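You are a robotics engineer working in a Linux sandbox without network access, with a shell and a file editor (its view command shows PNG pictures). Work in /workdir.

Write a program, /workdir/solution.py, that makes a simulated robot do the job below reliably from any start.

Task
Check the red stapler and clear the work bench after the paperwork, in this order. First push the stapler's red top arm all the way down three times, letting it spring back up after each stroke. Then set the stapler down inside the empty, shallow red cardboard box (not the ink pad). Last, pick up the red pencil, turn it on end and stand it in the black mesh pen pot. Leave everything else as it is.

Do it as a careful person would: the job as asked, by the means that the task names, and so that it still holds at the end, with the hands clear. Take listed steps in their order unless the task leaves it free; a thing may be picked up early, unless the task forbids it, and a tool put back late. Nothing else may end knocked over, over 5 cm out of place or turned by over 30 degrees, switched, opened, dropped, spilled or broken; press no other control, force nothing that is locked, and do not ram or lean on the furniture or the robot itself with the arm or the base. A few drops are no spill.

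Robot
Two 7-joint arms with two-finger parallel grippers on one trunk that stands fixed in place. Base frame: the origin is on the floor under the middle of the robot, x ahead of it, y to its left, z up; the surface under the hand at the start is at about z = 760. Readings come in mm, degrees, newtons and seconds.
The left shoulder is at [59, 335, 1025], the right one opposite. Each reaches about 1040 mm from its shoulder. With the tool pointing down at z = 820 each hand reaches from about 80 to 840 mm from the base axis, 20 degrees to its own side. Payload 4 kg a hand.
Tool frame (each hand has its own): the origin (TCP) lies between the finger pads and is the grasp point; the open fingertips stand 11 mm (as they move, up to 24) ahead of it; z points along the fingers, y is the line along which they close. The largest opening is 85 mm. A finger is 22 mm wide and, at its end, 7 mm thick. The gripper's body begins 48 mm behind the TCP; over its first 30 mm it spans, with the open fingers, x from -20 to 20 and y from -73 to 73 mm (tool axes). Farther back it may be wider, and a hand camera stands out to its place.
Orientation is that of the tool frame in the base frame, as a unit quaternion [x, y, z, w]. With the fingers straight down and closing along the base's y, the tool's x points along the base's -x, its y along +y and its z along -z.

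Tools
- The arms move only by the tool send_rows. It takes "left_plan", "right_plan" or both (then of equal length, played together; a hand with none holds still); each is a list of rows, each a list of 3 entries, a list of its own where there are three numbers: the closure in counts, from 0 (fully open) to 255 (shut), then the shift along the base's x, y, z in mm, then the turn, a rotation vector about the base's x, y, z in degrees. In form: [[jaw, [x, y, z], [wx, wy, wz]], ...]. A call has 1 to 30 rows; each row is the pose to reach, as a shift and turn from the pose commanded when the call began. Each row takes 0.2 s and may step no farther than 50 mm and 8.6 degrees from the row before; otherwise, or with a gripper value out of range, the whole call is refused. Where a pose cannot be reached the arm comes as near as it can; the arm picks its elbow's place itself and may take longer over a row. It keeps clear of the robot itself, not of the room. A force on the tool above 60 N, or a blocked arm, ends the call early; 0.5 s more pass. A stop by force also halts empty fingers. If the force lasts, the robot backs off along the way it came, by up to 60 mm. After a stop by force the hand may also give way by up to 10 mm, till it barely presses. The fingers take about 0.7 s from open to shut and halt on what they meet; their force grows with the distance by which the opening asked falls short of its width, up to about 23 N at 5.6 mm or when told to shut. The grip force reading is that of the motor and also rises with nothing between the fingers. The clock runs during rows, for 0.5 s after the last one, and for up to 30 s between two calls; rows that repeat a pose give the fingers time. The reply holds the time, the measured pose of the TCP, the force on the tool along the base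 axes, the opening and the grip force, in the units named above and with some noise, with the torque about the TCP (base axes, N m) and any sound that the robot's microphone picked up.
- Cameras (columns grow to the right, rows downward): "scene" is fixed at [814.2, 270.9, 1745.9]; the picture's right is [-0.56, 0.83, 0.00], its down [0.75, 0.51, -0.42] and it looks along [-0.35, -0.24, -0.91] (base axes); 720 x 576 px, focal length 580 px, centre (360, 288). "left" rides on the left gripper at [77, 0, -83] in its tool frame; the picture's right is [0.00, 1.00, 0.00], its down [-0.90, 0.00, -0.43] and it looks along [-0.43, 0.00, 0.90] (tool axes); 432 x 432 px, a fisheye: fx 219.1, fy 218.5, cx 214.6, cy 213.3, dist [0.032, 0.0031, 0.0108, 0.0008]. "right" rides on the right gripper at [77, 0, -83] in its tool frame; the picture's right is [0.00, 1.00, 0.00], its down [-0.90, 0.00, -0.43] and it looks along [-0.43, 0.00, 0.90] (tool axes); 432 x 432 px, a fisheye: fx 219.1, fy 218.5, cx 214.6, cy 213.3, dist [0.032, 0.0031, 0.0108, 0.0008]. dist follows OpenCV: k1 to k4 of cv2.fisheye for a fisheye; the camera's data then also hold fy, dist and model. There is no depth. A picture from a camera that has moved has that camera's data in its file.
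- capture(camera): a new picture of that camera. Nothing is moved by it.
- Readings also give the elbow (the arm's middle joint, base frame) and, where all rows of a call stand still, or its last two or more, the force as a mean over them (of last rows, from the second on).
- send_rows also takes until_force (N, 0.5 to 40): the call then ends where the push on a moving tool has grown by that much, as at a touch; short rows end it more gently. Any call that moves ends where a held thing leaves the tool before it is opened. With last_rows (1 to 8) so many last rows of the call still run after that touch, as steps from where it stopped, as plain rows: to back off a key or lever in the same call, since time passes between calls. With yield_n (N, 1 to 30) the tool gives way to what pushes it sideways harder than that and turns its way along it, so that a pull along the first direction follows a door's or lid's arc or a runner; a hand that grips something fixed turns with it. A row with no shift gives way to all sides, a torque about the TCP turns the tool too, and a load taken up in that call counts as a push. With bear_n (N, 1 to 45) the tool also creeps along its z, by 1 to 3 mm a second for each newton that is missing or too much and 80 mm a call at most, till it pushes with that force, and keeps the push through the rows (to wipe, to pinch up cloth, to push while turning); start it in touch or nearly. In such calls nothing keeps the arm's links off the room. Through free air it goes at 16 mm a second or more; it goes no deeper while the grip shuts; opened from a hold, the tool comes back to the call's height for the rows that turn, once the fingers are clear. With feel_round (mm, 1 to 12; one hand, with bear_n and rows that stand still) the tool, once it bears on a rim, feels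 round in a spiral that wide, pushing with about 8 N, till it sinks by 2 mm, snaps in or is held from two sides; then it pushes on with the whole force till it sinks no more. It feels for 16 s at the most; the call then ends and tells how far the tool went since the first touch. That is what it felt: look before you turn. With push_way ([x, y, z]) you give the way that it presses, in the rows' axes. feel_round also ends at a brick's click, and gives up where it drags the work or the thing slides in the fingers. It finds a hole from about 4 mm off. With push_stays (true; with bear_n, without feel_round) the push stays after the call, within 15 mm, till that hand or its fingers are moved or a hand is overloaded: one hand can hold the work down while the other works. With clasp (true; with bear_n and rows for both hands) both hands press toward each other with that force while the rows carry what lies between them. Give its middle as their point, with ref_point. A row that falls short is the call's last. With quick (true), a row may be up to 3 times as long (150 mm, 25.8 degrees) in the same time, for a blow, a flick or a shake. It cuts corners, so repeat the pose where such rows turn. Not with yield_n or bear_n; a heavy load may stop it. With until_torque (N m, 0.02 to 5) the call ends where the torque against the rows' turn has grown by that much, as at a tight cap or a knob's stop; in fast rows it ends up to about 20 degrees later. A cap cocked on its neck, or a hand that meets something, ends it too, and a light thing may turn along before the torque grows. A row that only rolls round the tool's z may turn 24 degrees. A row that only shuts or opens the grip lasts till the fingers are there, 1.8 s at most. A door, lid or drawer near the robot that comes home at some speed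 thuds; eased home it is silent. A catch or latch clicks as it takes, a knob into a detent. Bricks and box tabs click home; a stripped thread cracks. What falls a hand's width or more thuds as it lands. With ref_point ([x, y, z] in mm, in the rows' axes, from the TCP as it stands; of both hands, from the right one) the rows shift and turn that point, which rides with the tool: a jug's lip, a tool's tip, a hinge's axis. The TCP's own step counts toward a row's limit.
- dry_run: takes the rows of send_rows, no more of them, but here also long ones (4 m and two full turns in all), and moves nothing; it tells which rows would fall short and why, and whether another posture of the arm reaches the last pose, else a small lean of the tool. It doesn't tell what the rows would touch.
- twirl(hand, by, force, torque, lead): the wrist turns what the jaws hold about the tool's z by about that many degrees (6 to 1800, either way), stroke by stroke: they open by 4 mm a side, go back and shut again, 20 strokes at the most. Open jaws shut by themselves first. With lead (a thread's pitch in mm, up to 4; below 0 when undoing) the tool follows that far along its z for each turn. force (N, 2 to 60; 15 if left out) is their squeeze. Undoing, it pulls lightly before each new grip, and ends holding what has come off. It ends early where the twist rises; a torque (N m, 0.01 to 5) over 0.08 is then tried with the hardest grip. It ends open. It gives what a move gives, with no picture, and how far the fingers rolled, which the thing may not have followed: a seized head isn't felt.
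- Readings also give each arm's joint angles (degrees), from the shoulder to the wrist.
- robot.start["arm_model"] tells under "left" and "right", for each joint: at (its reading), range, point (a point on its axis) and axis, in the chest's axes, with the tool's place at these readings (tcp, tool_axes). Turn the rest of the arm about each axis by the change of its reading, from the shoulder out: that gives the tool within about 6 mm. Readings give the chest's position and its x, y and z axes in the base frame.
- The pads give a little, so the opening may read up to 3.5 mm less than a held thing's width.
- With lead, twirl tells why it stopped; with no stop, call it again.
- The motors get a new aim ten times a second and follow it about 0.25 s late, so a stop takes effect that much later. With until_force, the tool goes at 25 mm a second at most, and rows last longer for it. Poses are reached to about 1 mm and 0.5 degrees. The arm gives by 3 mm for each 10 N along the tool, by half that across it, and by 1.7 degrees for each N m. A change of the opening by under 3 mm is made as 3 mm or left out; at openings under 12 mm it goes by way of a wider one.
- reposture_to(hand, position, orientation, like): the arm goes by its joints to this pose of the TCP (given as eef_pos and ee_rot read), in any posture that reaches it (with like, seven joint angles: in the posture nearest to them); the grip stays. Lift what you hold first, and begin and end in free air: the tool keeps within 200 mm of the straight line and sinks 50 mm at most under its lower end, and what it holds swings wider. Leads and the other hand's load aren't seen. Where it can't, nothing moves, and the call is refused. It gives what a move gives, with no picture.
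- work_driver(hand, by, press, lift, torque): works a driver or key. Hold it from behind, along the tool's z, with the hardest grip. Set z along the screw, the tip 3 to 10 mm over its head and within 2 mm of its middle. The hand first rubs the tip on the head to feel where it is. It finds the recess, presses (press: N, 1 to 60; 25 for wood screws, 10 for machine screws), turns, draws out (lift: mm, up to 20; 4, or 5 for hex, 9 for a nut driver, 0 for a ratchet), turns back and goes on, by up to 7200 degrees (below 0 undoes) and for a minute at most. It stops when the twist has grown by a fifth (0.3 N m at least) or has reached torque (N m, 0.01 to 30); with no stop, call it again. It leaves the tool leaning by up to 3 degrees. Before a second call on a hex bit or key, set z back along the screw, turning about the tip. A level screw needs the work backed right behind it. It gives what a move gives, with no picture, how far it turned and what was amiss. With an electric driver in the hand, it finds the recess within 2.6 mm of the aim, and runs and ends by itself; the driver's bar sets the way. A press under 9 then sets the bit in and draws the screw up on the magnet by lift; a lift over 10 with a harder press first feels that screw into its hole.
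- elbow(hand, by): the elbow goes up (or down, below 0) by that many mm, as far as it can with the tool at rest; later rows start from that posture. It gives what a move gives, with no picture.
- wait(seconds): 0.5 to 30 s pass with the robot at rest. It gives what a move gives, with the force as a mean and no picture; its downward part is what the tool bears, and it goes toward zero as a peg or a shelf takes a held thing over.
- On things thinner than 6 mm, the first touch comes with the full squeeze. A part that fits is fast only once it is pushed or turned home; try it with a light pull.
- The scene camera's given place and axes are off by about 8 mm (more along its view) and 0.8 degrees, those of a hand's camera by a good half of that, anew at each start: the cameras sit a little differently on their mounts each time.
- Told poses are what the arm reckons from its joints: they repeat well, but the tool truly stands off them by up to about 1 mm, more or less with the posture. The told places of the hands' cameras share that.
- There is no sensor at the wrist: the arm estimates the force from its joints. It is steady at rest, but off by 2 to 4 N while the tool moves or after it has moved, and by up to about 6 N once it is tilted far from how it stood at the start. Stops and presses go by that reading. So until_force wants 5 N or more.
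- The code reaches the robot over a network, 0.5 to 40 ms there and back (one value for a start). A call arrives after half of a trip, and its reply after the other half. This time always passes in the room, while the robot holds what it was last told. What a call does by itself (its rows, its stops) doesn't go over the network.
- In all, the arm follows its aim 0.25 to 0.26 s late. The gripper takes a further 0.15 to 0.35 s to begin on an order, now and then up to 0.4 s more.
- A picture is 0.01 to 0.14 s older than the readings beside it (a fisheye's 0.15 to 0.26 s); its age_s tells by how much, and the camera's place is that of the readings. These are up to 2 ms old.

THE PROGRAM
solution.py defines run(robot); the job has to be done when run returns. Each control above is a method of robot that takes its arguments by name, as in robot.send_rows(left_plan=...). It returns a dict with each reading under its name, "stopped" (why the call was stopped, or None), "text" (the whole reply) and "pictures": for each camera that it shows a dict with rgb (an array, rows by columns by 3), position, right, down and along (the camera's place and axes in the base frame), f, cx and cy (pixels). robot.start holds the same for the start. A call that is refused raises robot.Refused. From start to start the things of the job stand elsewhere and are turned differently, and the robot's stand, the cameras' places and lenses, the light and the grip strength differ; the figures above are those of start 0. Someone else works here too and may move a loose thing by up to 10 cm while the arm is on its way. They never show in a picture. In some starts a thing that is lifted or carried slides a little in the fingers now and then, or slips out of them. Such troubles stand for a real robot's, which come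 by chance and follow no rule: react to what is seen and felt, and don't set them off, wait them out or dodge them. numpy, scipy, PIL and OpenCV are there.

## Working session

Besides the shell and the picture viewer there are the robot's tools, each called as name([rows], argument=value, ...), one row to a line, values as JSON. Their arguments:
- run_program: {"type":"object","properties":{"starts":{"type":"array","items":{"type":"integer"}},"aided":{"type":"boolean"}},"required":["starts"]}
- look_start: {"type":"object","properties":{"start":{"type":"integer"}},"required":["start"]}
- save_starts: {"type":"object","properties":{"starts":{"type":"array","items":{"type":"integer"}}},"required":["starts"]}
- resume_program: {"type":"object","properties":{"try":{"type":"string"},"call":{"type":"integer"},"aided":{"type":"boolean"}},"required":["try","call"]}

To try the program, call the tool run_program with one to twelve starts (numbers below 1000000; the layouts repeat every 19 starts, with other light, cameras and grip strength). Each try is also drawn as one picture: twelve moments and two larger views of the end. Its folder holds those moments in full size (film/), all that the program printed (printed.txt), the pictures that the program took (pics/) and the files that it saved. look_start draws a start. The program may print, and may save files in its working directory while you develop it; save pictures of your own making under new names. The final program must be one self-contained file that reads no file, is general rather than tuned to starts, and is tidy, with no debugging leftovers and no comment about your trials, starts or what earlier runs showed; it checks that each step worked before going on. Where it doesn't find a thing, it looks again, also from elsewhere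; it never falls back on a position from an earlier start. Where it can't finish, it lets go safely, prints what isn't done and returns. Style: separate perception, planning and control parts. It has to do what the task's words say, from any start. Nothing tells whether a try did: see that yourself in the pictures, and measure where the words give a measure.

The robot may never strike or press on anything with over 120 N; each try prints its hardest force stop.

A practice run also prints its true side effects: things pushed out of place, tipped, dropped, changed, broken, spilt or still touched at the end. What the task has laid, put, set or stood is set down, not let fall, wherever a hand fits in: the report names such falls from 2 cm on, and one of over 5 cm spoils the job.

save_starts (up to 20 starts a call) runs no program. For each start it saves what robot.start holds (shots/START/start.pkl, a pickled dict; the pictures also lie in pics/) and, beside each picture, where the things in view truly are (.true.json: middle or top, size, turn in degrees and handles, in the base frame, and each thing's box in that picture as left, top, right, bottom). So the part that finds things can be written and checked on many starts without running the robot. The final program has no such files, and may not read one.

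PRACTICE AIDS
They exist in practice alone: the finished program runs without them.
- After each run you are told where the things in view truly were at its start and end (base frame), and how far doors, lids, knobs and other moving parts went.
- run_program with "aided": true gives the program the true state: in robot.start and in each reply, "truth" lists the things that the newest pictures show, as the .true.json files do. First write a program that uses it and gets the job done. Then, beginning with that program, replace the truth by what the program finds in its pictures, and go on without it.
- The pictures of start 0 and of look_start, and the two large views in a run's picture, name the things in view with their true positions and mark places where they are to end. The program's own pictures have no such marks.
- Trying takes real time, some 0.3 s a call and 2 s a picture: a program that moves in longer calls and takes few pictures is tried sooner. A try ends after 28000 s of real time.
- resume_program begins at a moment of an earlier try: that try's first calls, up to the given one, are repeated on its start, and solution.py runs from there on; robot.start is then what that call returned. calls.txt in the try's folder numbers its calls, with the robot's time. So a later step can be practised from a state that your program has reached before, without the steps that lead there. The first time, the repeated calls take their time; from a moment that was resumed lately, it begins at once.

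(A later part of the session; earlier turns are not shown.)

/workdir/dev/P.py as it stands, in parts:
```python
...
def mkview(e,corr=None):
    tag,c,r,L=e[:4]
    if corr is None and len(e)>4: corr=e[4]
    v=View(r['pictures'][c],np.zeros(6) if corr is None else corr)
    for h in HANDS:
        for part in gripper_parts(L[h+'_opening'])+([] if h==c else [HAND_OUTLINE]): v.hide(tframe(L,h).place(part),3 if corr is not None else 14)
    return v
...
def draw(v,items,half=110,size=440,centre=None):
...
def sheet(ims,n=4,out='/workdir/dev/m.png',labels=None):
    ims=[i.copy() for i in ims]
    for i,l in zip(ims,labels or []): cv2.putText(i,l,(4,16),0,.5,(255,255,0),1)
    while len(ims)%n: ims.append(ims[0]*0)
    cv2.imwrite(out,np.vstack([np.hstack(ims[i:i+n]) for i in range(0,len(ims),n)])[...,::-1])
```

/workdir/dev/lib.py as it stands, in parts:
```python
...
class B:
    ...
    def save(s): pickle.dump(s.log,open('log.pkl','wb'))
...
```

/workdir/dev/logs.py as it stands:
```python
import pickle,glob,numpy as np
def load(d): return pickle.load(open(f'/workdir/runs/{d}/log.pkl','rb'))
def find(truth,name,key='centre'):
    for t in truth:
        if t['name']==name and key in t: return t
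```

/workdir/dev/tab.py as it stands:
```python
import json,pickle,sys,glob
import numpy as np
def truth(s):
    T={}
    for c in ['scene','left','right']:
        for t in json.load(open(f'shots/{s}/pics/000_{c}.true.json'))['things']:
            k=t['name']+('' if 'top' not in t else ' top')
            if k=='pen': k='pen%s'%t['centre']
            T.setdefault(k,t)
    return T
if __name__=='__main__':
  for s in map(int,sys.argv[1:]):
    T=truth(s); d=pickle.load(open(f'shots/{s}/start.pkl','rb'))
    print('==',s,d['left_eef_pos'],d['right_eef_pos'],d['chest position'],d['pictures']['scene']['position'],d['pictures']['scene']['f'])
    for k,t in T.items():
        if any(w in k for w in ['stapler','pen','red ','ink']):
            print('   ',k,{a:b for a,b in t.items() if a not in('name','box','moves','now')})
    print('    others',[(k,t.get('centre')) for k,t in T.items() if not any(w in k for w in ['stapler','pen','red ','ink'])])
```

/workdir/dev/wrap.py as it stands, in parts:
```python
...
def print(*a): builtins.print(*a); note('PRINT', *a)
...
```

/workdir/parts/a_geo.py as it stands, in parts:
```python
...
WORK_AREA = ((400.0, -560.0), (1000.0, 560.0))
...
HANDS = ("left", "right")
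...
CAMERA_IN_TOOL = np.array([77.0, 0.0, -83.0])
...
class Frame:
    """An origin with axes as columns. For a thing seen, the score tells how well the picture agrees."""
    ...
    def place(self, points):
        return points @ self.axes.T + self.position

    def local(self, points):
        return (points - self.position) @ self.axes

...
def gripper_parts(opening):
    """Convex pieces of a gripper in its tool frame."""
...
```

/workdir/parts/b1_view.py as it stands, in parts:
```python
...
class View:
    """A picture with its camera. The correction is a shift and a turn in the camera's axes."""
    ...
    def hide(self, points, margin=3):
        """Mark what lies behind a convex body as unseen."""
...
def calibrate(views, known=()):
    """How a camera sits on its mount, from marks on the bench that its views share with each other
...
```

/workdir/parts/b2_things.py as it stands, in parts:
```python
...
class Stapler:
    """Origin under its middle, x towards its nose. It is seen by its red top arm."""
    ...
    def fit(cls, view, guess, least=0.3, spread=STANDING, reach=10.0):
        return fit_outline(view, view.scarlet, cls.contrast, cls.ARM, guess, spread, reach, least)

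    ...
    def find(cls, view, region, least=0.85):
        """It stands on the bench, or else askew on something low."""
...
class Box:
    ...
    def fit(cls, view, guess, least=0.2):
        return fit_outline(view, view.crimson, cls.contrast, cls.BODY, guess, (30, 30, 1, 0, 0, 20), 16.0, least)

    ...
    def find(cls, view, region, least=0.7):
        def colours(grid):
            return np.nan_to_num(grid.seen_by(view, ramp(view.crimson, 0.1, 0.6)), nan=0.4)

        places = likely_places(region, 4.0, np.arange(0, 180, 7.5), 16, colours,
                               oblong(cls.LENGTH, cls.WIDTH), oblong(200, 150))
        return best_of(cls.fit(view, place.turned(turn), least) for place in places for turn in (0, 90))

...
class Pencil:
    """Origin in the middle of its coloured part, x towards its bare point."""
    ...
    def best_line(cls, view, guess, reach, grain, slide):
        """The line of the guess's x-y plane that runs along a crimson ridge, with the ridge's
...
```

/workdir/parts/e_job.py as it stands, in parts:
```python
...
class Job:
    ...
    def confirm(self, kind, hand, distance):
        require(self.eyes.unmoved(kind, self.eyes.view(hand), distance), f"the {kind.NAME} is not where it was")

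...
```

```bash
cd /workdir && cat runs/012_start21/pics/134_right.json; cat dev/P.py; cat dev/lib.py | head -60; python - <<'E'
from PIL import Image
ims=[Image.open(f'runs/012_start21/pics/{n}_right.png').resize((648,648)) for n in (128,134)]
ims+= []
m=Image.new('RGB',(1296,648))
for i,im in enumerate(ims): m.paste(im,(648*i,0))
m.save('dev/m.png')
E
ls runs/012_start18/pics | grep png | tr '\n' ' '
```

```text
{"position": [601.8, -54.1, 845.7], "right": [0.8863, -0.4631, -0.0014], "down": [-0.35, -0.6719, 0.6527], "along": [-0.3032, -0.578, -0.7576], "f": 219.1, "cx": 214.6, "cy": 213.3, "fy": 218.5, "dist": [0.032, 0.0031, 0.0108, 0.0008], "model": "fisheye", "age_s": 0.24}import glob,pickle,sys; sys.path.insert(0,'/workdir/dev')
for f in sorted(glob.glob('/workdir/parts/[a-e]*.py')): exec(compile(open(f).read(),f,'exec'))
from logs import load,find
np.set_printoptions(precision=2,suppress=True,linewidth=200)
def tframe(L,h): return Frame(np.array(L[h+'_eef_pos']),Rotation.from_quat(L[h+'_ee_rot']).as_matrix())
def mkview(e,corr=None):
    tag,c,r,L=e[:4]
    if corr is None and len(e)>4: corr=e[4]
    v=View(r['pictures'][c],np.zeros(6) if corr is None else corr)
    for h in HANDS:
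        for part in gripper_parts(L[h+'_opening'])+([] if h==c else [HAND_OUTLINE]): v.hide(tframe(L,h).place(part),3 if corr is not None else 14)
    return v
RUNS=['004_start0']+['005_start%d'%s for s in (1,2,3,4,7,9,10,13)]
KINDS={'stapler':Stapler,'red card box':Box,'pencil':Pencil,'pen pot':Pot}
def err(n,s,t):
    c=np.array(t.get('centre') or t['top']); y=t['yaw']+(180 if n=='stapler' else 90 if n=='red card box' else 0)
    d=(s.position-c+(6.5*heading(y) if n=='pencil' else 0))[:2]
    return np.array([d@heading(y)[:2],d@heading(y+90)[:2],0 if n=='pen pot' else wrap(s.yaw-y,180 if n=='red card box' else 360)])
def draw(v,items,half=110,size=440,centre=None):
    im=v.picture['rgb'].copy(); im[v.clear==0]=im[v.clear==0]*.7+[0,0,50]; k=size/(2*half); pts=[]
    for K,f in items:
        if f is None: continue
        if K is Pencil: pts.append(v.project(f.place(lattice(np.linspace(-80,80,17),(-7,7),(0,)))))
        else:
            W=f.place(K.ARM if K is Stapler else K.BODY); a,b,sh=v.outline(W,70); pts.append(v.project(W[a]*(1-sh)+W[b]*sh))
    c=np.array(centre if centre is not None else np.clip(pts[0].mean(0),half,np.array(im.shape[1::-1])-half) if pts else (216,216),float)
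    im=cv2.warpAffine(im,np.array([[k,0,size/2-k*c[0]],[0,k,size/2-k*c[1]]]),(size,size),flags=cv2.INTER_CUBIC)
    for P in pts:
        for q in P: cv2.circle(im,tuple(np.clip((q-c)*k+size/2,-99,2000).round().astype(int).tolist()),1,(0,255,0),-1)
    return im
def sheet(ims,n=4,out='/workdir/dev/m.png',labels=None):
    ims=[i.copy() for i in ims]
    for i,l in zip(ims,labels or []): cv2.putText(i,l,(4,16),0,.5,(255,255,0),1)
    while len(ims)%n: ims.append(ims[0]*0)
    cv2.imwrite(out,np.vstack([np.hstack(ims[i:i+n]) for i in range(0,len(ims),n)])[...,::-1])
import numpy as np, cv2, pickle, time
from scipy.spatial.transform import Rotation as Rot

def down(yaw, tilt=0.0):
    """tool x points along yaw; tilt>0 swings tool z towards tool x"""
    c,s=np.cos(np.radians(yaw)),np.sin(np.radians(yaw))
    R=np.array([[c,s,0],[s,-c,0],[0,0,-1.0]]).T
    return R@Rot.from_euler('y',tilt,degrees=True).as_matrix()

class B:
    def __init__(s,robot):
        s.r=robot; s.last=robot.start; s.jaw={'left':0,'right':0}; s.log=[]; s.n=0
        s.cmd={h:s.pose(h) for h in s.jaw}
    def pose(s,h):
        return np.array(s.last[h+'_eef_pos'],float),Rot.from_quat(s.last[h+'_ee_rot']).as_matrix()
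    def go(s,h,p=None,R=None,jaw=None,step=40,ang=8,hold=0,spin=0,**kw):
        p0,R0=s.cmd[h]
        p=p0 if p is None else np.array(p,float); R=R0 if R is None else R
        if jaw is not None: s.jaw[h]=jaw
        w=Rot.from_matrix(R@R0.T).as_rotvec(degrees=True)
        if spin and np.sign(w[2])!=spin and np.linalg.norm(w)>1:
            w=w*(1-360/np.linalg.norm(w))
        n=int(max(1,np.ceil(np.linalg.norm(p-p0)/step),np.ceil(np.linalg.norm(w)/ang)))
        i=0
        while i<n:
            m=min(20,n-i)
            rows=[[s.jaw[h],list((p-p0)*k/n),list(w*k/n)] for k in range(1,m+1)]
            i+=m
            if i==n: rows+=[rows[-1]]*hold
            s.last=s.r.send_rows(**{h+'_plan':rows},**kw)
            if s.last['stopped']: break
        s.cmd[h]=(p,R)
        if s.last['stopped']:
            s.cmd[h]=s.pose(h)
        return s.last
    def show(s,h,tag=''):
        L=s.last
        print(tag,L['time'],L[h+'_eef_pos'],'F',L[h+'_wrist_force'],'T',L[h+'_ft_torque'],'op',L[h+'_opening'],L[h+'_finger_force'],'q',L[h+'_joint angles'],L['stopped'])
    def cap(s,c,tag=''):
        r=s.r.capture(camera=c)
        s.log.append((tag,c,r,dict(s.last,pictures=None)))
        return r
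    def save(s): pickle.dump(s.log,open('log.pkl','wb'))
def find(truth,name,key='centre'):
    for t in truth:
        if t['name']==name and key in t: return t
000_left.png 000_right.png 000_scene.png 007_left.png 009_left.png 012_left.png 019_right.png 021_right.png 024_right.png 029_scene.png 030_scene.png 032_right.png 037_right.png 043_scene.png 045_right.png 050_right.png 056_scene.png 058_right.png 063_right.png 069_scene.png 071_right.png 076_right.png 081_scene.png 083_right.png 088_right.png 093_scene.png 095_right.png 100_right.png 105_scene.png 107_right.png 112_right.png 125_right.png 130_scene.png 132_right.png 140_scene.png 142_right.png 146_right.png 160_right.png 176_scene.png 178_right.png 182_right.png 186_right.png 193_right.png 198_right.png 203_right.png 206_right.png 211_scene.png 213_left.png 215_scene.png 217_right.png 219_right.png 224_right.png 231_left.png 235_left.png 237_left.png 246_left.png 
```

View /workdir/dev/m.png

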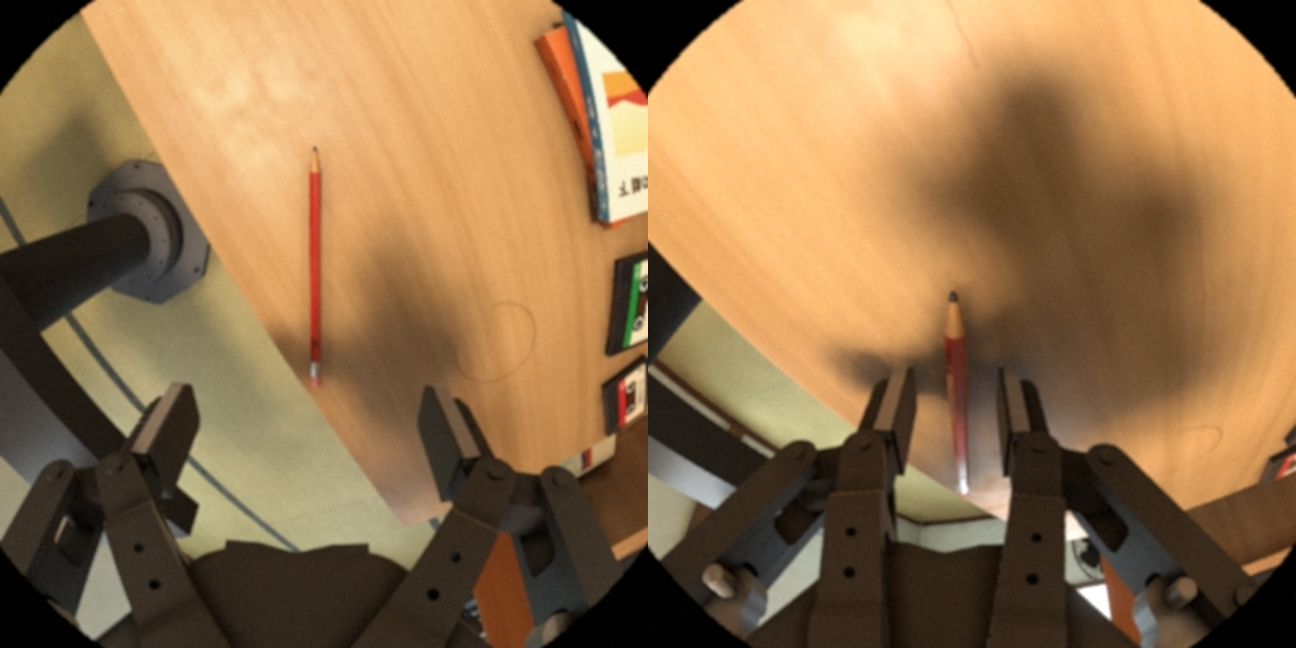

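```bash
cd /workdir && cat > dev/R.py <<'E'
exec(open('/workdir/dev/P.py').read())
import json
from PIL import Image
def pic(run,name):
    p=json.load(open(f'/workdir/runs/{run}/pics/{name}.json')); p['rgb']=np.array(Image.open(f'/workdir/runs/{run}/pics/{name}.png').convert('RGB')); return p
CAMAX=np.array([[0,1,0],[-.9026,0,-.4305],[-.4305,0,.9026]]).T
def tool_of(p):
    A=np.array([p[k] for k in ('right','down','along')]).T@CAMAX.T
    return Frame(np.array(p['position'])-A@CAMERA_IN_TOOL,A)
def view_of(run,name,corr=None,op=85):
    p=pic(run,name); v=View(p,np.zeros(6) if corr is None else corr)
    if v.fisheye:
        for part in gripper_parts(op): v.hide(tool_of(p).place(part),3 if corr is not None else 14)
    return v
def names(run,cam=''):
    return sorted(f.split('/')[-1][:-4] for f in glob.glob(f'/workdir/runs/{run}/pics/*{cam}.png'))
def cal(run):
    out={}; known=[]
    for h in HANDS:
        vs=[view_of(run,n) for n in names(run,h)[1:4]]
        out[h],m=calibrate(vs); known+=vs
    out['scene'],m=calibrate([view_of(run,names(run,'scene')[1])],known)
    return out
E
cat > dev/u1.py <<'E'
exec(open('/workdir/dev/R.py').read())
run='012_start21'; C=cal(run); print(C)
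v=view_of(run,'128_right',C['right']); p=Pencil.find(v,WORK_AREA); print(p.position,p.yaw,p.score)
ims=[]
for n in ('134_right','151_right'):
    v=view_of(run,n,C['right'],32); s=Pencil.fit(v,p); print(p.local(s.position),s.yaw-p.yaw,s.score)
    line,h,c=Pencil.best_line(v,p,2.0,0.25,25); print(h[::6]); print(c[::6])
    ims.append(draw(v,[(Pencil,s)]))
run='012_start18'; C=cal(run); print(C)
for a,b in (('032','037'),('045','050'),('058','063'),('107','112'),('142','146')):
    v=view_of(run,a+'_right',C['right']); p=Stapler.find(v,WORK_AREA); print(p.position,p.yaw,p.score)
    ims.append(draw(v,[(Stapler,p)],half=160))
    v=view_of(run,b+'_right',C['right'],0); s=Stapler.fit(v,p); print('   ',p.local(s.position),s.yaw-p.yaw,s.score, tool_of(v.picture).position)
    ims.append(draw(v,[(Stapler,s)],half=160))
sheet(ims[:8]+ims[8:12])
E
python dev/u1.py
```

```text
{'left': array([ 2.63, -3.49,  9.9 ,  0.15, -0.07, -0.11]), 'right': array([ 4.59, -2.09,  1.52, -0.05,  0.01,  0.05]), 'scene': array([ 2.43,  0.03,  3.97, -0.15,  0.11, -0.23])}
[ 530.11 -190.06  764.  ] 62.47837923320141 0.957375188791974
[0.   0.75 0.  ] -1.4322639576961862 0.5573610578264508
[-0.05 -0.13 -0.31 -0.43 -0.27 -0.03 -0.17 -0.26 -0.29 -0.32 -0.33 -0.27 -0.21 -0.12  0.01  0.14  0.24  0.3   0.35  0.37  0.43  0.46  0.45  0.37  0.31  0.35  0.32  0.31  0.39  0.55  0.63 -0.19 -0.16
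 -0.01  0.01 -0.05]
[-0.58 -0.56 -0.5  -0.42 -0.15  0.07 -0.11 -0.21 -0.22 -0.21 -0.21 -0.18 -0.15 -0.09 -0.01  0.13  0.3   0.39  0.43  0.48  0.51  0.51  0.5   0.43  0.42  0.42  0.42  0.41  0.36  0.39  0.38 -0.43 -0.49
 -0.4  -0.39 -0.45]
[10.98  1.24  0.  ] -2.6833564979727527 0.5547007211246846
[-0.29 -0.47 -0.46 -0.26 -0.01 -0.02 -0.25 -0.28 -0.28 -0.27 -0.3  -0.3  -0.28 -0.21 -0.08  0.08  0.18  0.28  0.3   0.37  0.43  0.44  0.46  0.42  0.34  0.3   0.33  0.42  0.5   0.5   0.64 -0.15 -0.15
  0.01  0.   -0.05]
[-0.56 -0.5  -0.36 -0.13  0.1   0.07 -0.14 -0.22 -0.2  -0.18 -0.2  -0.2  -0.16 -0.14 -0.05  0.1   0.26  0.37  0.42  0.47  0.5   0.49  0.48  0.45  0.4   0.38  0.41  0.39  0.4   0.41  0.4  -0.43 -0.45
 -0.33 -0.41 -0.46]
{'left': array([ 5.16, -0.18,  1.72,  0.06, -0.  ,  0.04]), 'right': array([ 4.46,  1.28, -9.69, -0.25,  0.04,  0.26]), 'scene': array([ 2.74,  0.45, -5.65, -0.14,  0.76,  0.53])}
[695.5  -38.81 760.  ] 85.91797039913037 0.9417170351398523
    [-0.91  2.84 -0.24] -2.174977249858273 0.41044805656462385 [700.09   8.01 841.27]
[695.05 -38.85 760.  ] 85.90367340980359 0.9481166795716865
    [-0.7   0.55 -0.49] -0.1331934339754639 0.5183379244115132 [699.11   7.59 841.42]
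[695.12 -38.66 760.  ] 85.89348117838219 0.953758548733476
    [-1.17  0.72 -0.38] -0.18489489807949155 0.4068712654880887 [698.81   7.89 841.19]
[694.97 -38.96 760.  ] 85.84106549569594 0.9533288047386664
    [-0.39  0.58 -0.09] -0.3548479666268065 0.4374347725319689 [699.93   7.85 841.23]
[645.67 -81.36 760.  ] 75.77941501129199 0.9245266426774206
    [-0.39 -0.28 -1.66] 0.5009155294353178 0.8561639736836326 [657.48 -38.14 839.18]
```

View /workdir/dev/m.png

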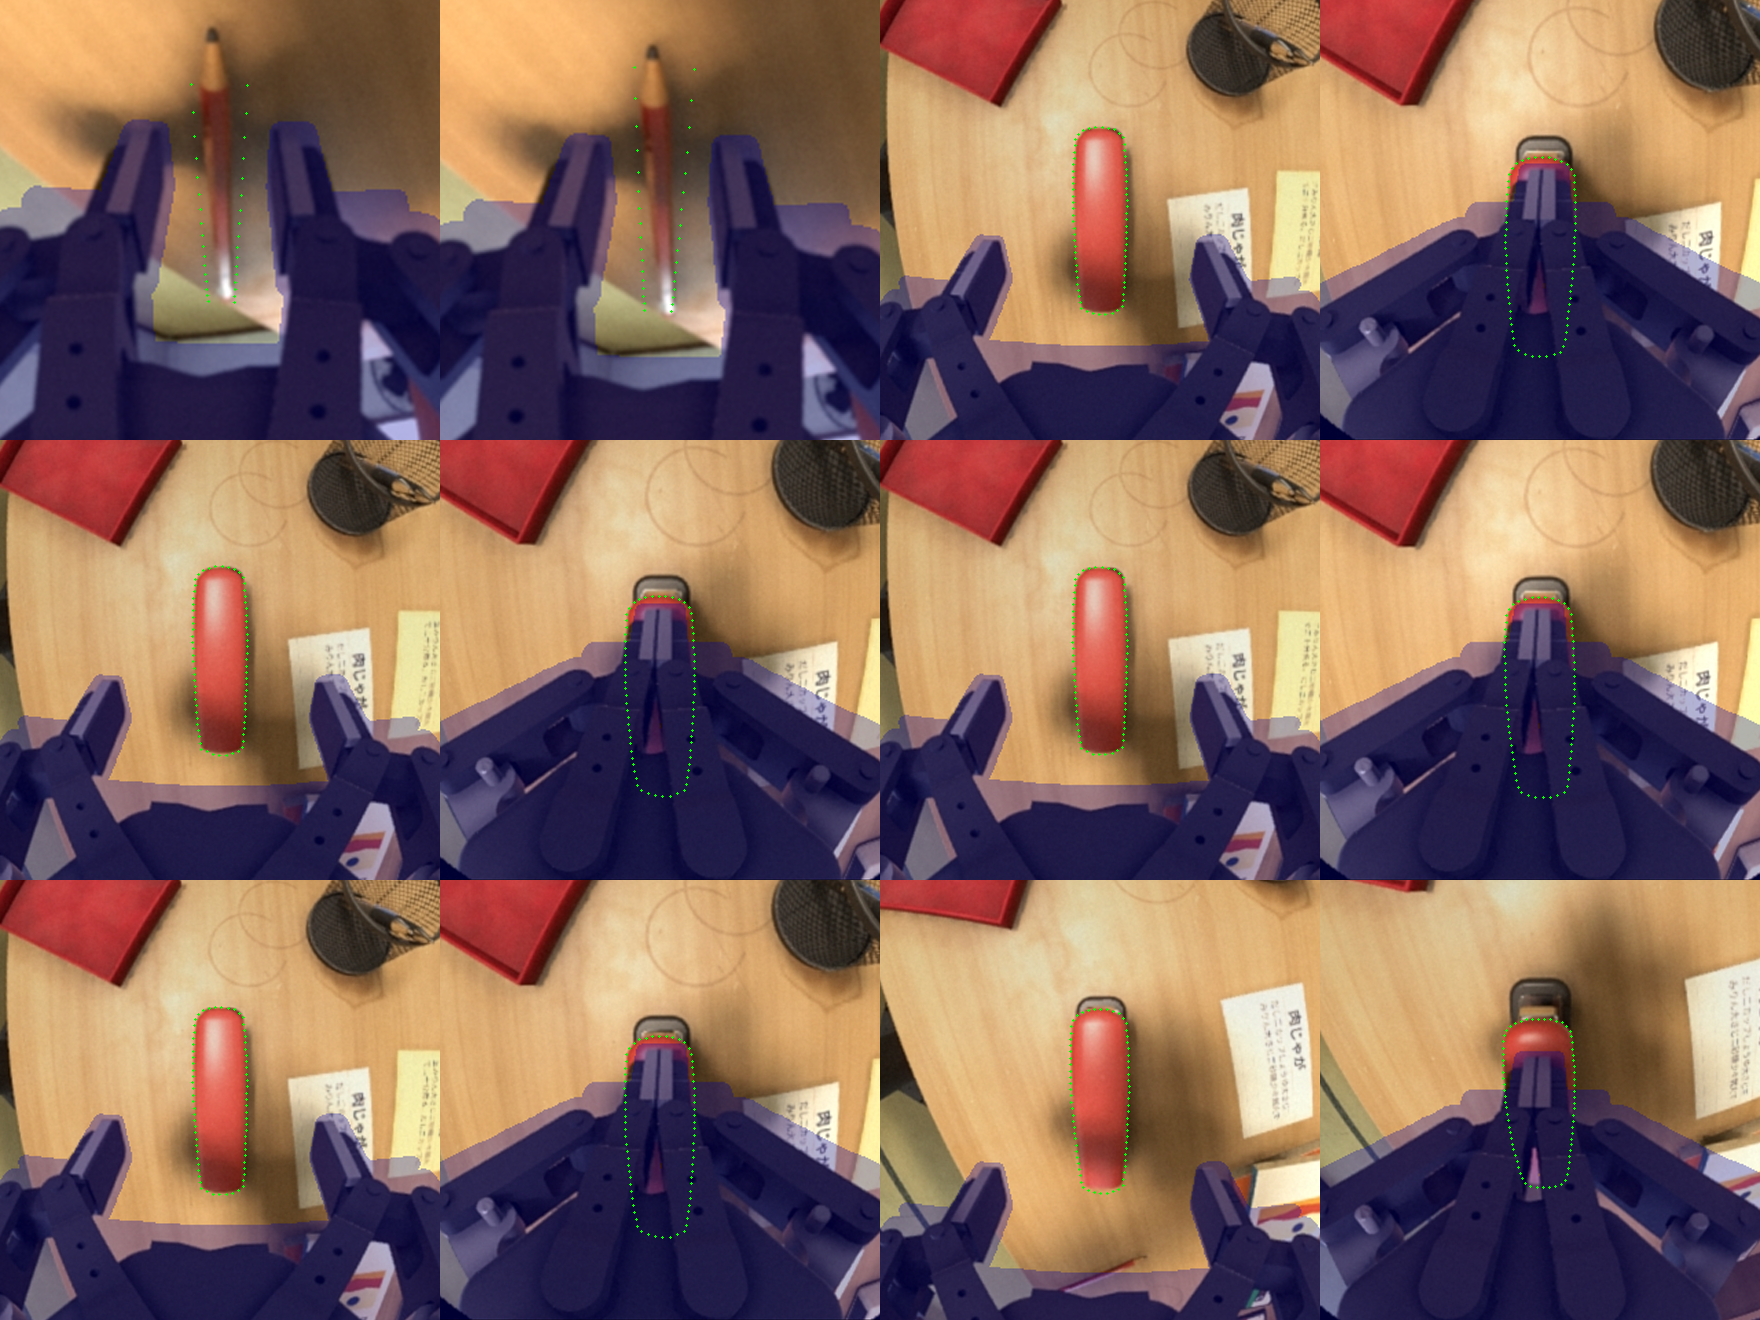

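```bash
cd /workdir && ls -d runs/* | tr '\n' ' '; echo; grep -h "unmoved" runs/*/notes.txt | awk '{print $2,$3,$4}' | sort | awk '{k=$1" "$2; a[k]=a[k]" "$3} END{for(k in a) print k":"a[k]}'; grep -h "unmoved False" runs/*/notes.txt; cat dev/logs.py
```

```text
runs/002_start0 runs/003_start0 runs/004_start0 runs/005_start1 runs/005_start10 runs/005_start13 runs/005_start2 runs/005_start3 runs/005_start4 runs/005_start7 runs/005_start9 runs/007_start0 runs/007_start12 runs/007_start5 runs/007_start8 runs/008_start0 runs/008_start1 runs/008_start5 runs/008_start8 runs/009_start1 runs/009_start10 runs/009_start2 runs/009_start3 runs/009_start4 runs/009_start9 runs/010_start10 runs/010_start11 runs/010_start14 runs/010_start15 runs/010_start16 runs/010_start17 runs/010_start4 runs/010_start6 runs/010_start7 runs/010_start9 runs/011_start16 runs/012_start18 runs/012_start19 runs/012_start20 runs/012_start21 runs/012_start22 runs/012_start24 runs/012_start27 runs/012_start31 runs/012_start32 runs/012_start35 
True pencil: 0.70 0.71 0.77 0.88 0.89 0.89 0.89 0.90 0.90 0.90 0.90 0.91 0.91 0.92 0.92 0.93 0.94 0.95 0.95 0.95 0.95 0.95 0.95 0.95 0.96 0.96
False pencil: 0.75
False stapler: 0.04 0.05 0.08 0.52 0.57 0.59
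True stapler: 0.61 0.65 0.67 0.67 0.69 0.73 0.73 0.75 0.75 0.76 0.76 0.77 0.79 0.84 0.84 0.86 0.86 0.86 0.87 0.87 0.87 0.87 0.88 0.88 0.88 0.88 0.88 0.88 0.89 0.89 0.89 0.89 0.89 0.89 0.90 0.90 0.90 0.90 0.90 0.90 0.91 0.91 0.91 0.91 0.91 0.91 0.92 0.92 0.92 0.92 0.92 0.92 0.92 0.93 0.93 0.93 0.93 0.93 0.93 0.93 0.94 0.94 0.95 0.95 0.95 0.95 0.95 0.95 0.95 0.95 0.96 0.96 0.96 0.96 0.96 0.96 0.97 0.97 0.97 0.97 0.97 0.97 0.97 0.97 0.98 0.98 0.98 0.98 0.98 0.98 0.98 0.98 0.98 0.98 0.98 0.98 0.98 0.98 0.98
     unmoved False stapler 0.52 at [ 537.5 -260.3  760. ] yaw 28 ERR [-0.1 -1.4  0.   1.1] was [ 537.6 -259.8  760. ]
     unmoved False stapler 0.59 at [ 537.6 -260.9  760. ] yaw 29 ERR [-0.3 -2.   0.   1.6] was [ 537.4 -259.5  760. ]
     unmoved False stapler 0.57 at [ 536.5 -259.2  760. ] yaw 26 ERR [-0.5  0.   0.  -0.7] was [ 537.5 -259.6  760. ]
     unmoved False stapler 0.04 at [ 638.5 -135.2  760. ] yaw -142 ERR [-73.8  13.7  -0.  -27.7] was [ 639.3 -136.4  760. ]
     unmoved False pencil 0.75 at [ 540.  -170.4  764. ] yaw -119 ERR [ 21.8  -0.1   0.  177.7] was [ 529.2 -190.7  764. ]
     unmoved False stapler 0.08 at [ 570.6 -153.   759.6] yaw 106 ERR [76.2  3.9 -0.4  5.3] was [ 582.8 -151.7  760. ]
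     unmoved False stapler 0.05 at [ 608.9 -275.7  760. ] yaw -139 ERR [79.9 -3.8  0.  17.8] was [ 613.8 -267.7  760. ]
import pickle,glob,numpy as np
def load(d): return pickle.load(open(f'/workdir/runs/{d}/log.pkl','rb'))
def find(truth,name,key='centre'):
    for t in truth:
        if t['name']==name and key in t: return t
```

View /workdir/runs/012_start32/film.png

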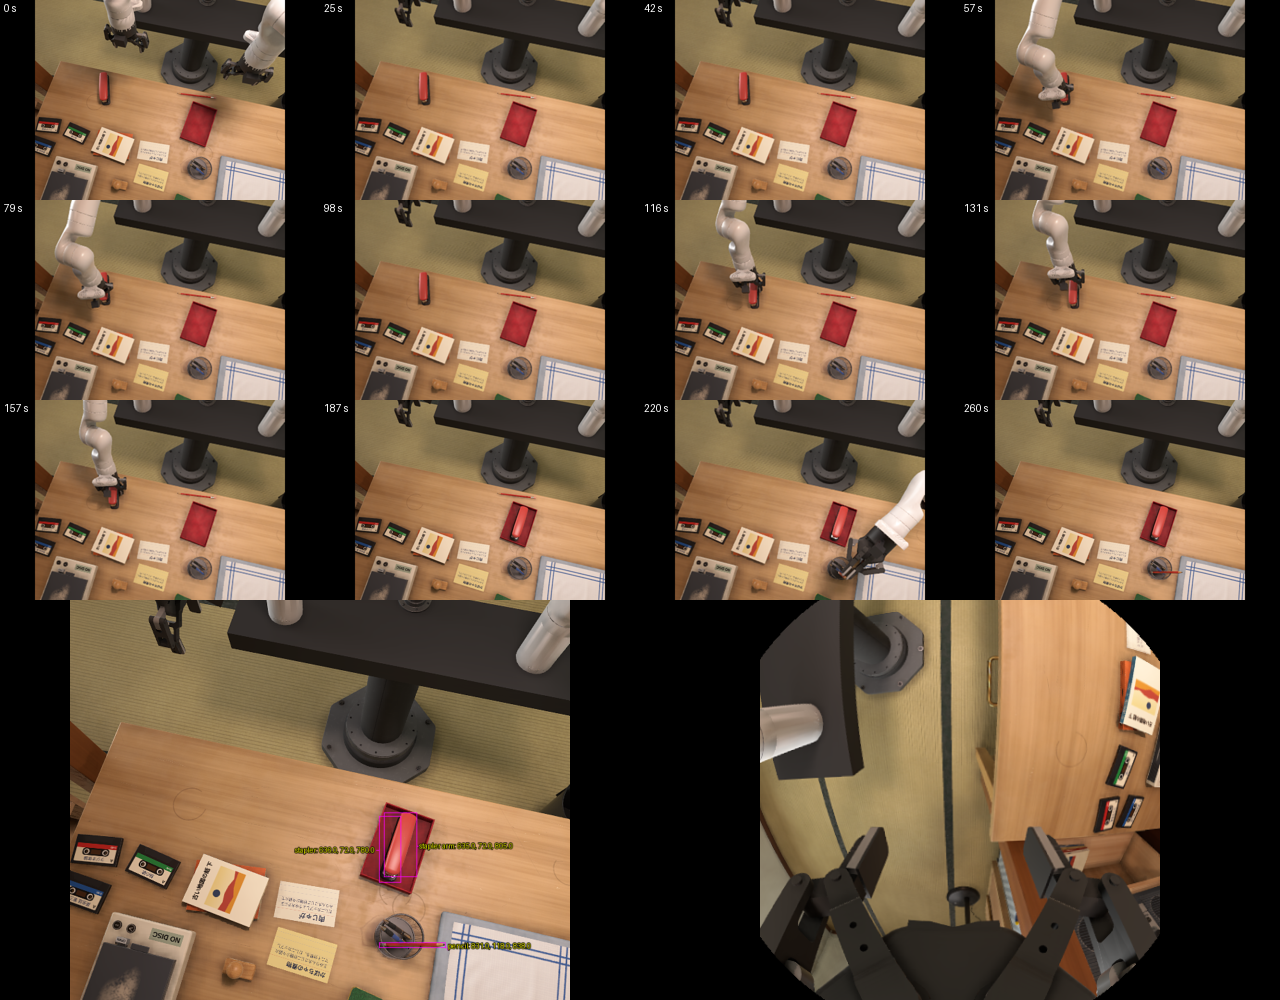

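```bash
cd /workdir && cat > dev/u2.py <<'E'
exec(open('/workdir/dev/R.py').read())
run='012_start32'
ns=names(run)[-9:]; print(ns)
ims=[cv2.resize(pic(run,n)['rgb'][:, :576] if 'scene' in n else pic(run,n)['rgb'],(480,480)) for n in ns if 'scene' not in n]
sheet(ims,4,labels=[n for n in ns if 'scene' not in n])
for r in sorted(glob.glob('/workdir/runs/0[01][0-9]_*/log.pkl')):
    r=r.split('/')[-2]
    if r<'008': continue
    L=load(r); e=L[-1]; t=find(e[2].get('truth',[]),'pencil')
    if t: print(r,t['centre'],t.get('yaw'),t.get('tilt'), [ (k,v) for k,v in t.items() if k not in('centre','yaw','tilt','name','box','size')])
E
python dev/u2.py; tail -32 runs/012_start32/calls.txt | tr '\n' ';'
```

```text
['160_scene', '162_left', '164_scene', '166_left', '172_left', '179_right', '182_right', '185_right', '195_left']
008_start0 [833.0, 166.0, 837.0] -173.0 58 [('foot_top_z', [762.0, 912.0])]
008_start1 [873.0, 171.0, 838.0] 122.0 86 [('foot_top_z', [763.0, 913.0])]
008_start5 [880.0, 167.0, 838.0] 18.0 73 [('foot_top_z', [763.0, 913.0])]
008_start8 [849.0, 159.0, 850.0] 24.0 85 [('foot_top_z', [764.0, 936.0])]
009_start1 [903.0, 144.0, 850.0] -13.0 83 [('foot_top_z', [764.0, 936.0])]
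009_start10 [680.0, -340.0, 764.0] -39.0 0 [('foot_top_z', [760.0, 768.0])]
009_start2 [826.0, 222.0, 839.0] 125.0 95 [('foot_top_z', [763.0, 914.0])]
009_start3 [902.0, 153.0, 850.0] -165.0 84 [('foot_top_z', [764.0, 936.0])]
009_start4 [803.0, 200.0, 849.0] 151.0 83 [('foot_top_z', [763.0, 935.0])]
009_start9 [664.0, -57.0, 764.0] 164.0 0 [('foot_top_z', [760.0, 768.0])]
010_start10 [904.0, 105.0, 849.0] -153.0 82 [('foot_top_z', [764.0, 935.0])]
010_start11 [900.0, 157.0, 849.0] -152.0 82 [('foot_top_z', [764.0, 935.0])]
010_start14 [902.0, 154.0, 850.0] 15.0 84 [('foot_top_z', [764.0, 936.0])]
010_start15 [800.0, 206.0, 850.0] -159.0 83 [('foot_top_z', [764.0, 935.0])]
010_start16 [776.0, 66.0, 764.0] 149.0 112 [('foot_top_z', [759.0, 769.0])]
010_start17 [852.0, 204.0, 850.0] -160.0 84 [('foot_top_z', [764.0, 936.0])]
010_start4 [802.0, 198.0, 849.0] 150.0 82 [('foot_top_z', [763.0, 935.0])]
010_start6 [801.0, 205.0, 850.0] -156.0 83 [('foot_top_z', [764.0, 935.0])]
010_start7 [851.0, 205.0, 850.0] -161.0 83 [('foot_top_z', [764.0, 935.0])]
010_start9 [857.0, 151.0, 850.0] 14.0 84 [('foot_top_z', [764.0, 936.0])]
011_start16 [852.0, 154.0, 850.0] -165.0 93 [('foot_top_z', [764.0, 936.0])]
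134 191.9 s send_rows;135 191.9 s capture;136 195.5 s send_rows;137 195.5 s capture;138 201.0 s send_rows;139 201.0 s capture;140 203.4 s send_rows;141 204.8 s send_rows;142 208.5 s send_rows;143 209.2 s send_rows;144 209.2 s capture;145 210.7 s send_rows;146 211.9 s send_rows;147 216.3 s send_rows;148 220.4 s send_rows;149 224.2 s send_rows;150 224.2 s capture;151 225.6 s send_rows;152 230.1 s send_rows;153 230.1 s capture;154 233.7 s send_rows;155 233.8 s capture;156 235.1 s send_rows;157 237.2 s send_rows;158 240.9 s send_rows;159 241.8 s send_rows;160 243.6 s send_rows;161 246.7 s send_rows;162 252.9 s reposture_to;163 256.6 s send_rows;164 256.6 s capture;165 260.2 s send_rows;
```

View /workdir/dev/m.png

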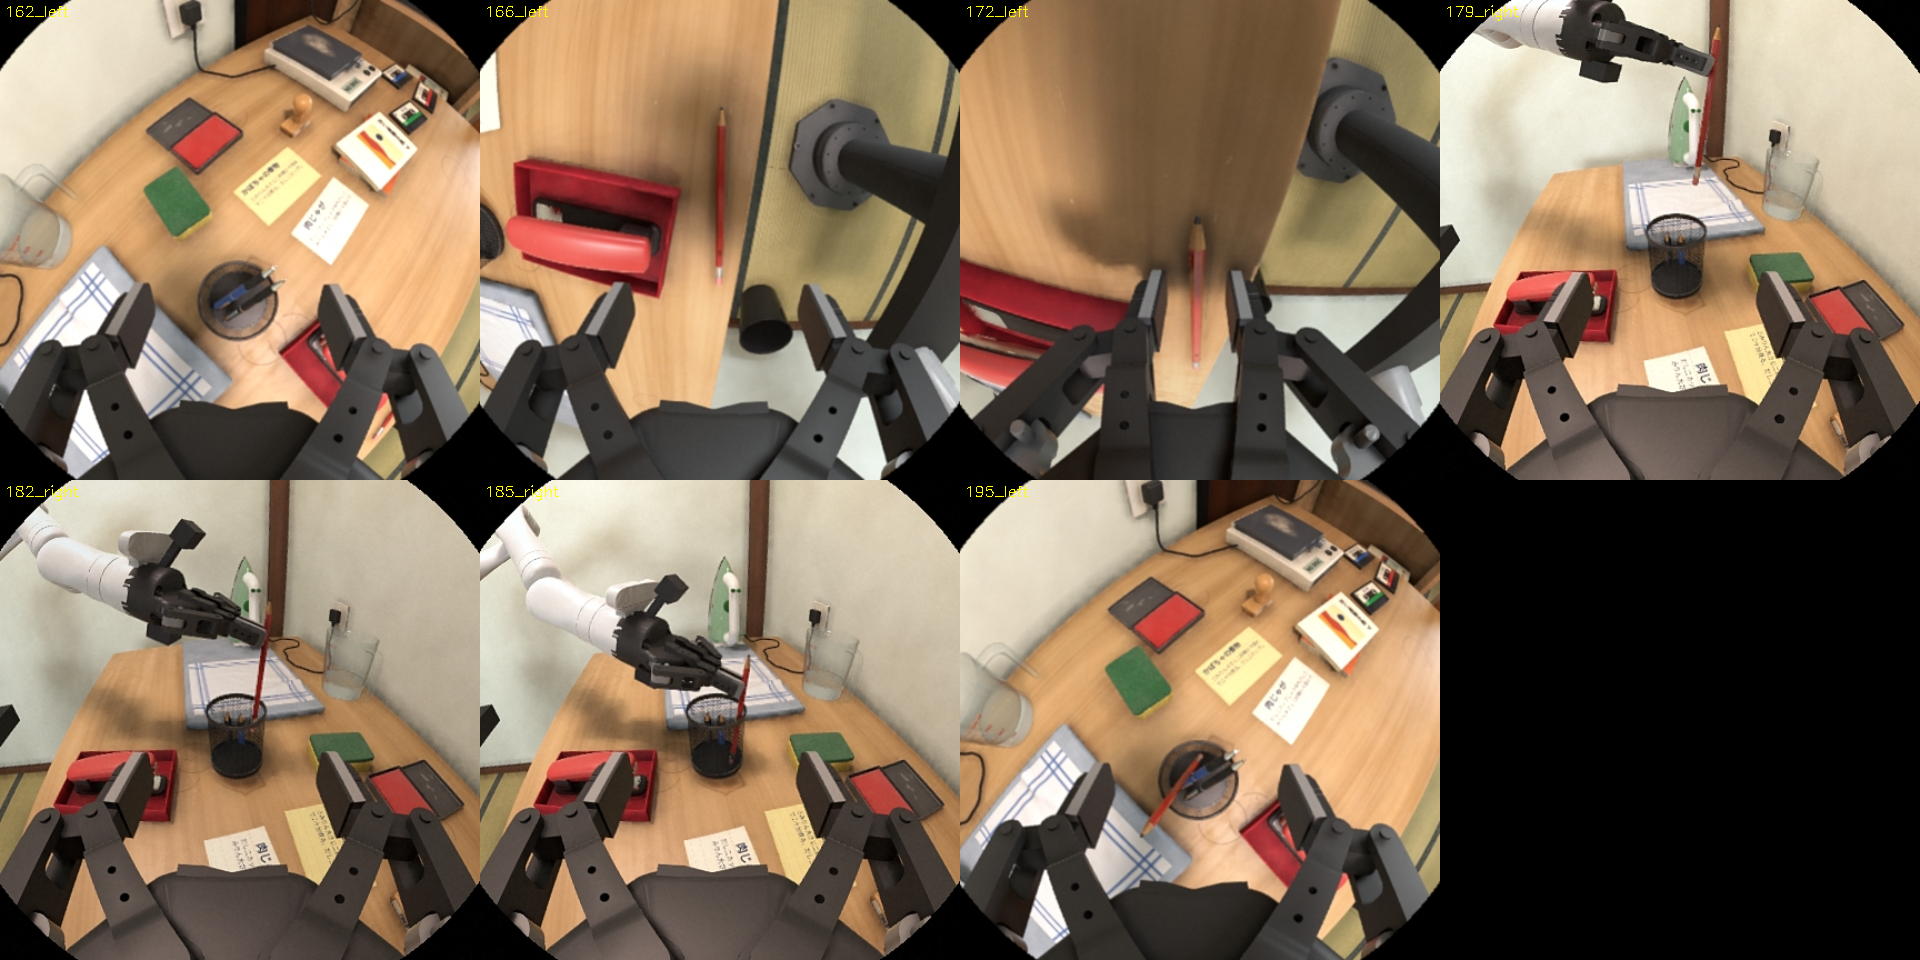

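```bash
cd /workdir && cat dev/tpen.py; cat dev/sub.py; cat dev/tplan.py | head -50
```

```text
from why import *
# coverage of the pencil plan over places and turns, for a typical layout
import time
for s in (9,11):
    A,T,P=setup(s); 
    for h in HANDS: A.q[h]=np.radians([-10,6,2,98,0,76,102.]) if h=='left' else A.q[h]
    print(s,T[Pot].position,T[Pencil].position,T[Pencil].yaw,[np.degrees(A.q[h]).round() for h in HANDS])
    T[Stapler]=Frame.level(T[Box].position,T[Box].yaw)
    for x in (500,600,680,750):
        row=[]
        for y in (-330,-200,-80,20,120):
            c=''
            for yaw in range(0,180,30):
                T[Pencil]=Frame.level([x,y,764],yaw); pl=P.move_pencil(HANDS,-15); c+=(pl.hand[0] if pl else '.')
            row.append(c)
        print(x,' '.join(row),flush=True)
def sub(p,*pairs):
    p='/workdir/parts/'+p if not p.startswith('/') else p
    s=open(p).read()
    for a,b in zip(pairs[::2],pairs[1::2]):
        assert s.count(a)==1,(p,a,s.count(a))
        s=s.replace(a,b)
    open(p,'w').write(s)
from P import *
import os,time; os.chdir('/workdir')
from tab import truth
class Fake:
    def __init__(s,S):
        s.ch={h:Kinematics(S,h) for h in HANDS}; s.q={h:np.radians(S[h+'_joint angles']) for h in HANDS}
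        s.p={h:pose_of(S[h+'_eef_pos'],-180*SIDE[h]) for h in HANDS}; s.home={}
    def pose(s,h): return s.p[h].copy()
    def joints(s,h): return s.q[h]
    def drive(s,h,*routes):
        for r in routes:
            for g in r:
                for p in np.linspace(s.p[h],g,1+row_count(g-s.p[h],20,4))[1:]:
                    s.q[h]=s.ch[h].follow(s.q[h][None],p[None,:3],tool_axes(p[3:4],p[4:5]))[0][0]
                s.p[h]=g.copy()
def things_of(s):
    T=list(truth(s).values()); t=lambda n: find(T,n) or find(T,n,'top')
    xy=lambda n:(t(n).get('centre') or t(n)['top'])[:2]
    return {Stapler:Frame.level([*xy('stapler'),760],t('stapler')['yaw']+180),Box:Frame.level([*xy('red card box'),760],t('red card box')['yaw']+90),
      Pot:Frame.level([*xy('pen pot'),760],0),Pencil:Frame.level([*xy('pencil'),764],t('pencil')['yaw'])}
def trial(s,rng=None):
    S=pickle.load(open(f'shots/{s}/start.pkl','rb')); A=Fake(S); T=things_of(s); P=Planner(S,A,T); out=[]
    v=mkview(('s','scene',S,S)); v.hide(T[Stapler].place(Stapler.BODY),10); v.hide(T[Box].place(Box.BODY),10); spots=bare_spots(v,relay_spots(T),180,100); out.append('spots%d'%len(spots))
    if rng is not None:
        K=THINGS[rng.integers(4)]; a=rng.uniform(0,360); T[K]=Frame.level(T[K].position+rng.uniform(40,100)*heading(a),T[K].yaw+rng.uniform(-50,50)); out.append(K.NAME+str(T[K].position[:2].round()))
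    def park(h):
        p=A.pose(h); A.drive(h,[raised(p,max(0,950-p[2]))]); pl=P.reach(h,park_pose(h))
        if pl: A.drive(h,pl.move)
        else: out.append('noparkroute')
        q=A.home.setdefault(h,A.q[h].copy()); d=np.degrees(np.abs(q-A.q[h])).max()
        if d>15 or not pl: A.q[h]=q.copy(); A.p[h]=park_pose(h); out.append('swing%d'%d)
    def note(n,pl):
        if not pl: out.append(n+':NONE'); raise StopIteration
        out.append('%s:%s%.1f'%(n,pl.hand[0],pl.cost)); return pl
    t0=time.time()
    try:
        for h in HANDS: park(h)
        if rng is None:
          for h in HANDS:
            for l in lookouts(h): pl=P.reach(h,l); A.drive(h,pl.move) if pl else out.append('nolookout')
            park(h)
        pl=note('press',P.press(HANDS)); A.drive(pl.hand,pl.look,pl.ready); out[-1]+='t%d'%pl.ready[-1][4]; park(pl.hand)
        goal=Frame.level(T[Box].position+4*UP,T[Box].yaw)
        def mv(hands,goal):
            pl=note('mv',P.move_stapler(hands,goal)); h=pl.hand; A.drive(h,pl.look,pl.grip,pl.lift); held=Frame.of_pose(pl.grip[-1]).holding(T[Stapler]); out[-1]+='t%d'%pl.grip[-1][4]
            pl=note('c',P.carry_stapler(h,held,goal)); A.drive(h,pl.carry,pl.place); T[Stapler]=Frame.of_pose(A.pose(h)).carrying(held); park(h)
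        r=P.relay(spots,goal)
        if r: mv([r[0]],r[1])
        mv(HANDS,goal)
        pl=note('top',P.view_pot()); A.drive(pl.hand,pl.look); park(pl.hand)
```

```bash
cd /workdir && cat > dev/u3.py <<'E'
exec(open('/workdir/dev/R.py').read())
# confirm pictures: false rejects and false accepts
cases=[]
for r in sorted(glob.glob('/workdir/runs/0[01][0-9]_*/log.pkl')):
    r=r.split('/')[-2]
    if r<'008': continue
    for e in load(r):
        if e[0].endswith('confirm') and len(e)>5:
            K=Pencil if 'pencil' in e[0] else Stapler
            t=find(e[2].get('truth',[]),'pencil' if K is Pencil else 'stapler')
            f=Frame(*e[5][K.NAME])
            if t and np.abs(err('pencil' if K is Pencil else 'stapler',f,t)[:2]).max()>4: continue
            cases.append((r,e[0],K,mkview(e),f))
run='012_start21'; C=cal(run)
for a,b in (('128','134'),('145','151'),('161','167')):
    p=Pencil.find(view_of(run,a+'_right',C['right']),WORK_AREA); cases.append((run,'pencil/confirm',Pencil,view_of(run,b+'_right',C['right'],32),p))
run='012_start18'; C=cal(run)
for a,b in (('032','037'),('045','050'),('058','063'),('107','112')):
    p=Stapler.find(view_of(run,a+'_right',C['right']),WORK_AREA); cases.append((run,'press/confirm',Stapler,view_of(run,b+'_right',C['right'],0),p))
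pickle.dump([(r,t,K.NAME,v.picture,v.position,v.axes,v.clear,f.position,f.axes) for r,t,K,v,f in cases],open('/workdir/dev/confirm.pkl','wb'))
print(len(cases))
E
python dev/u3.py
```

```text
132
```

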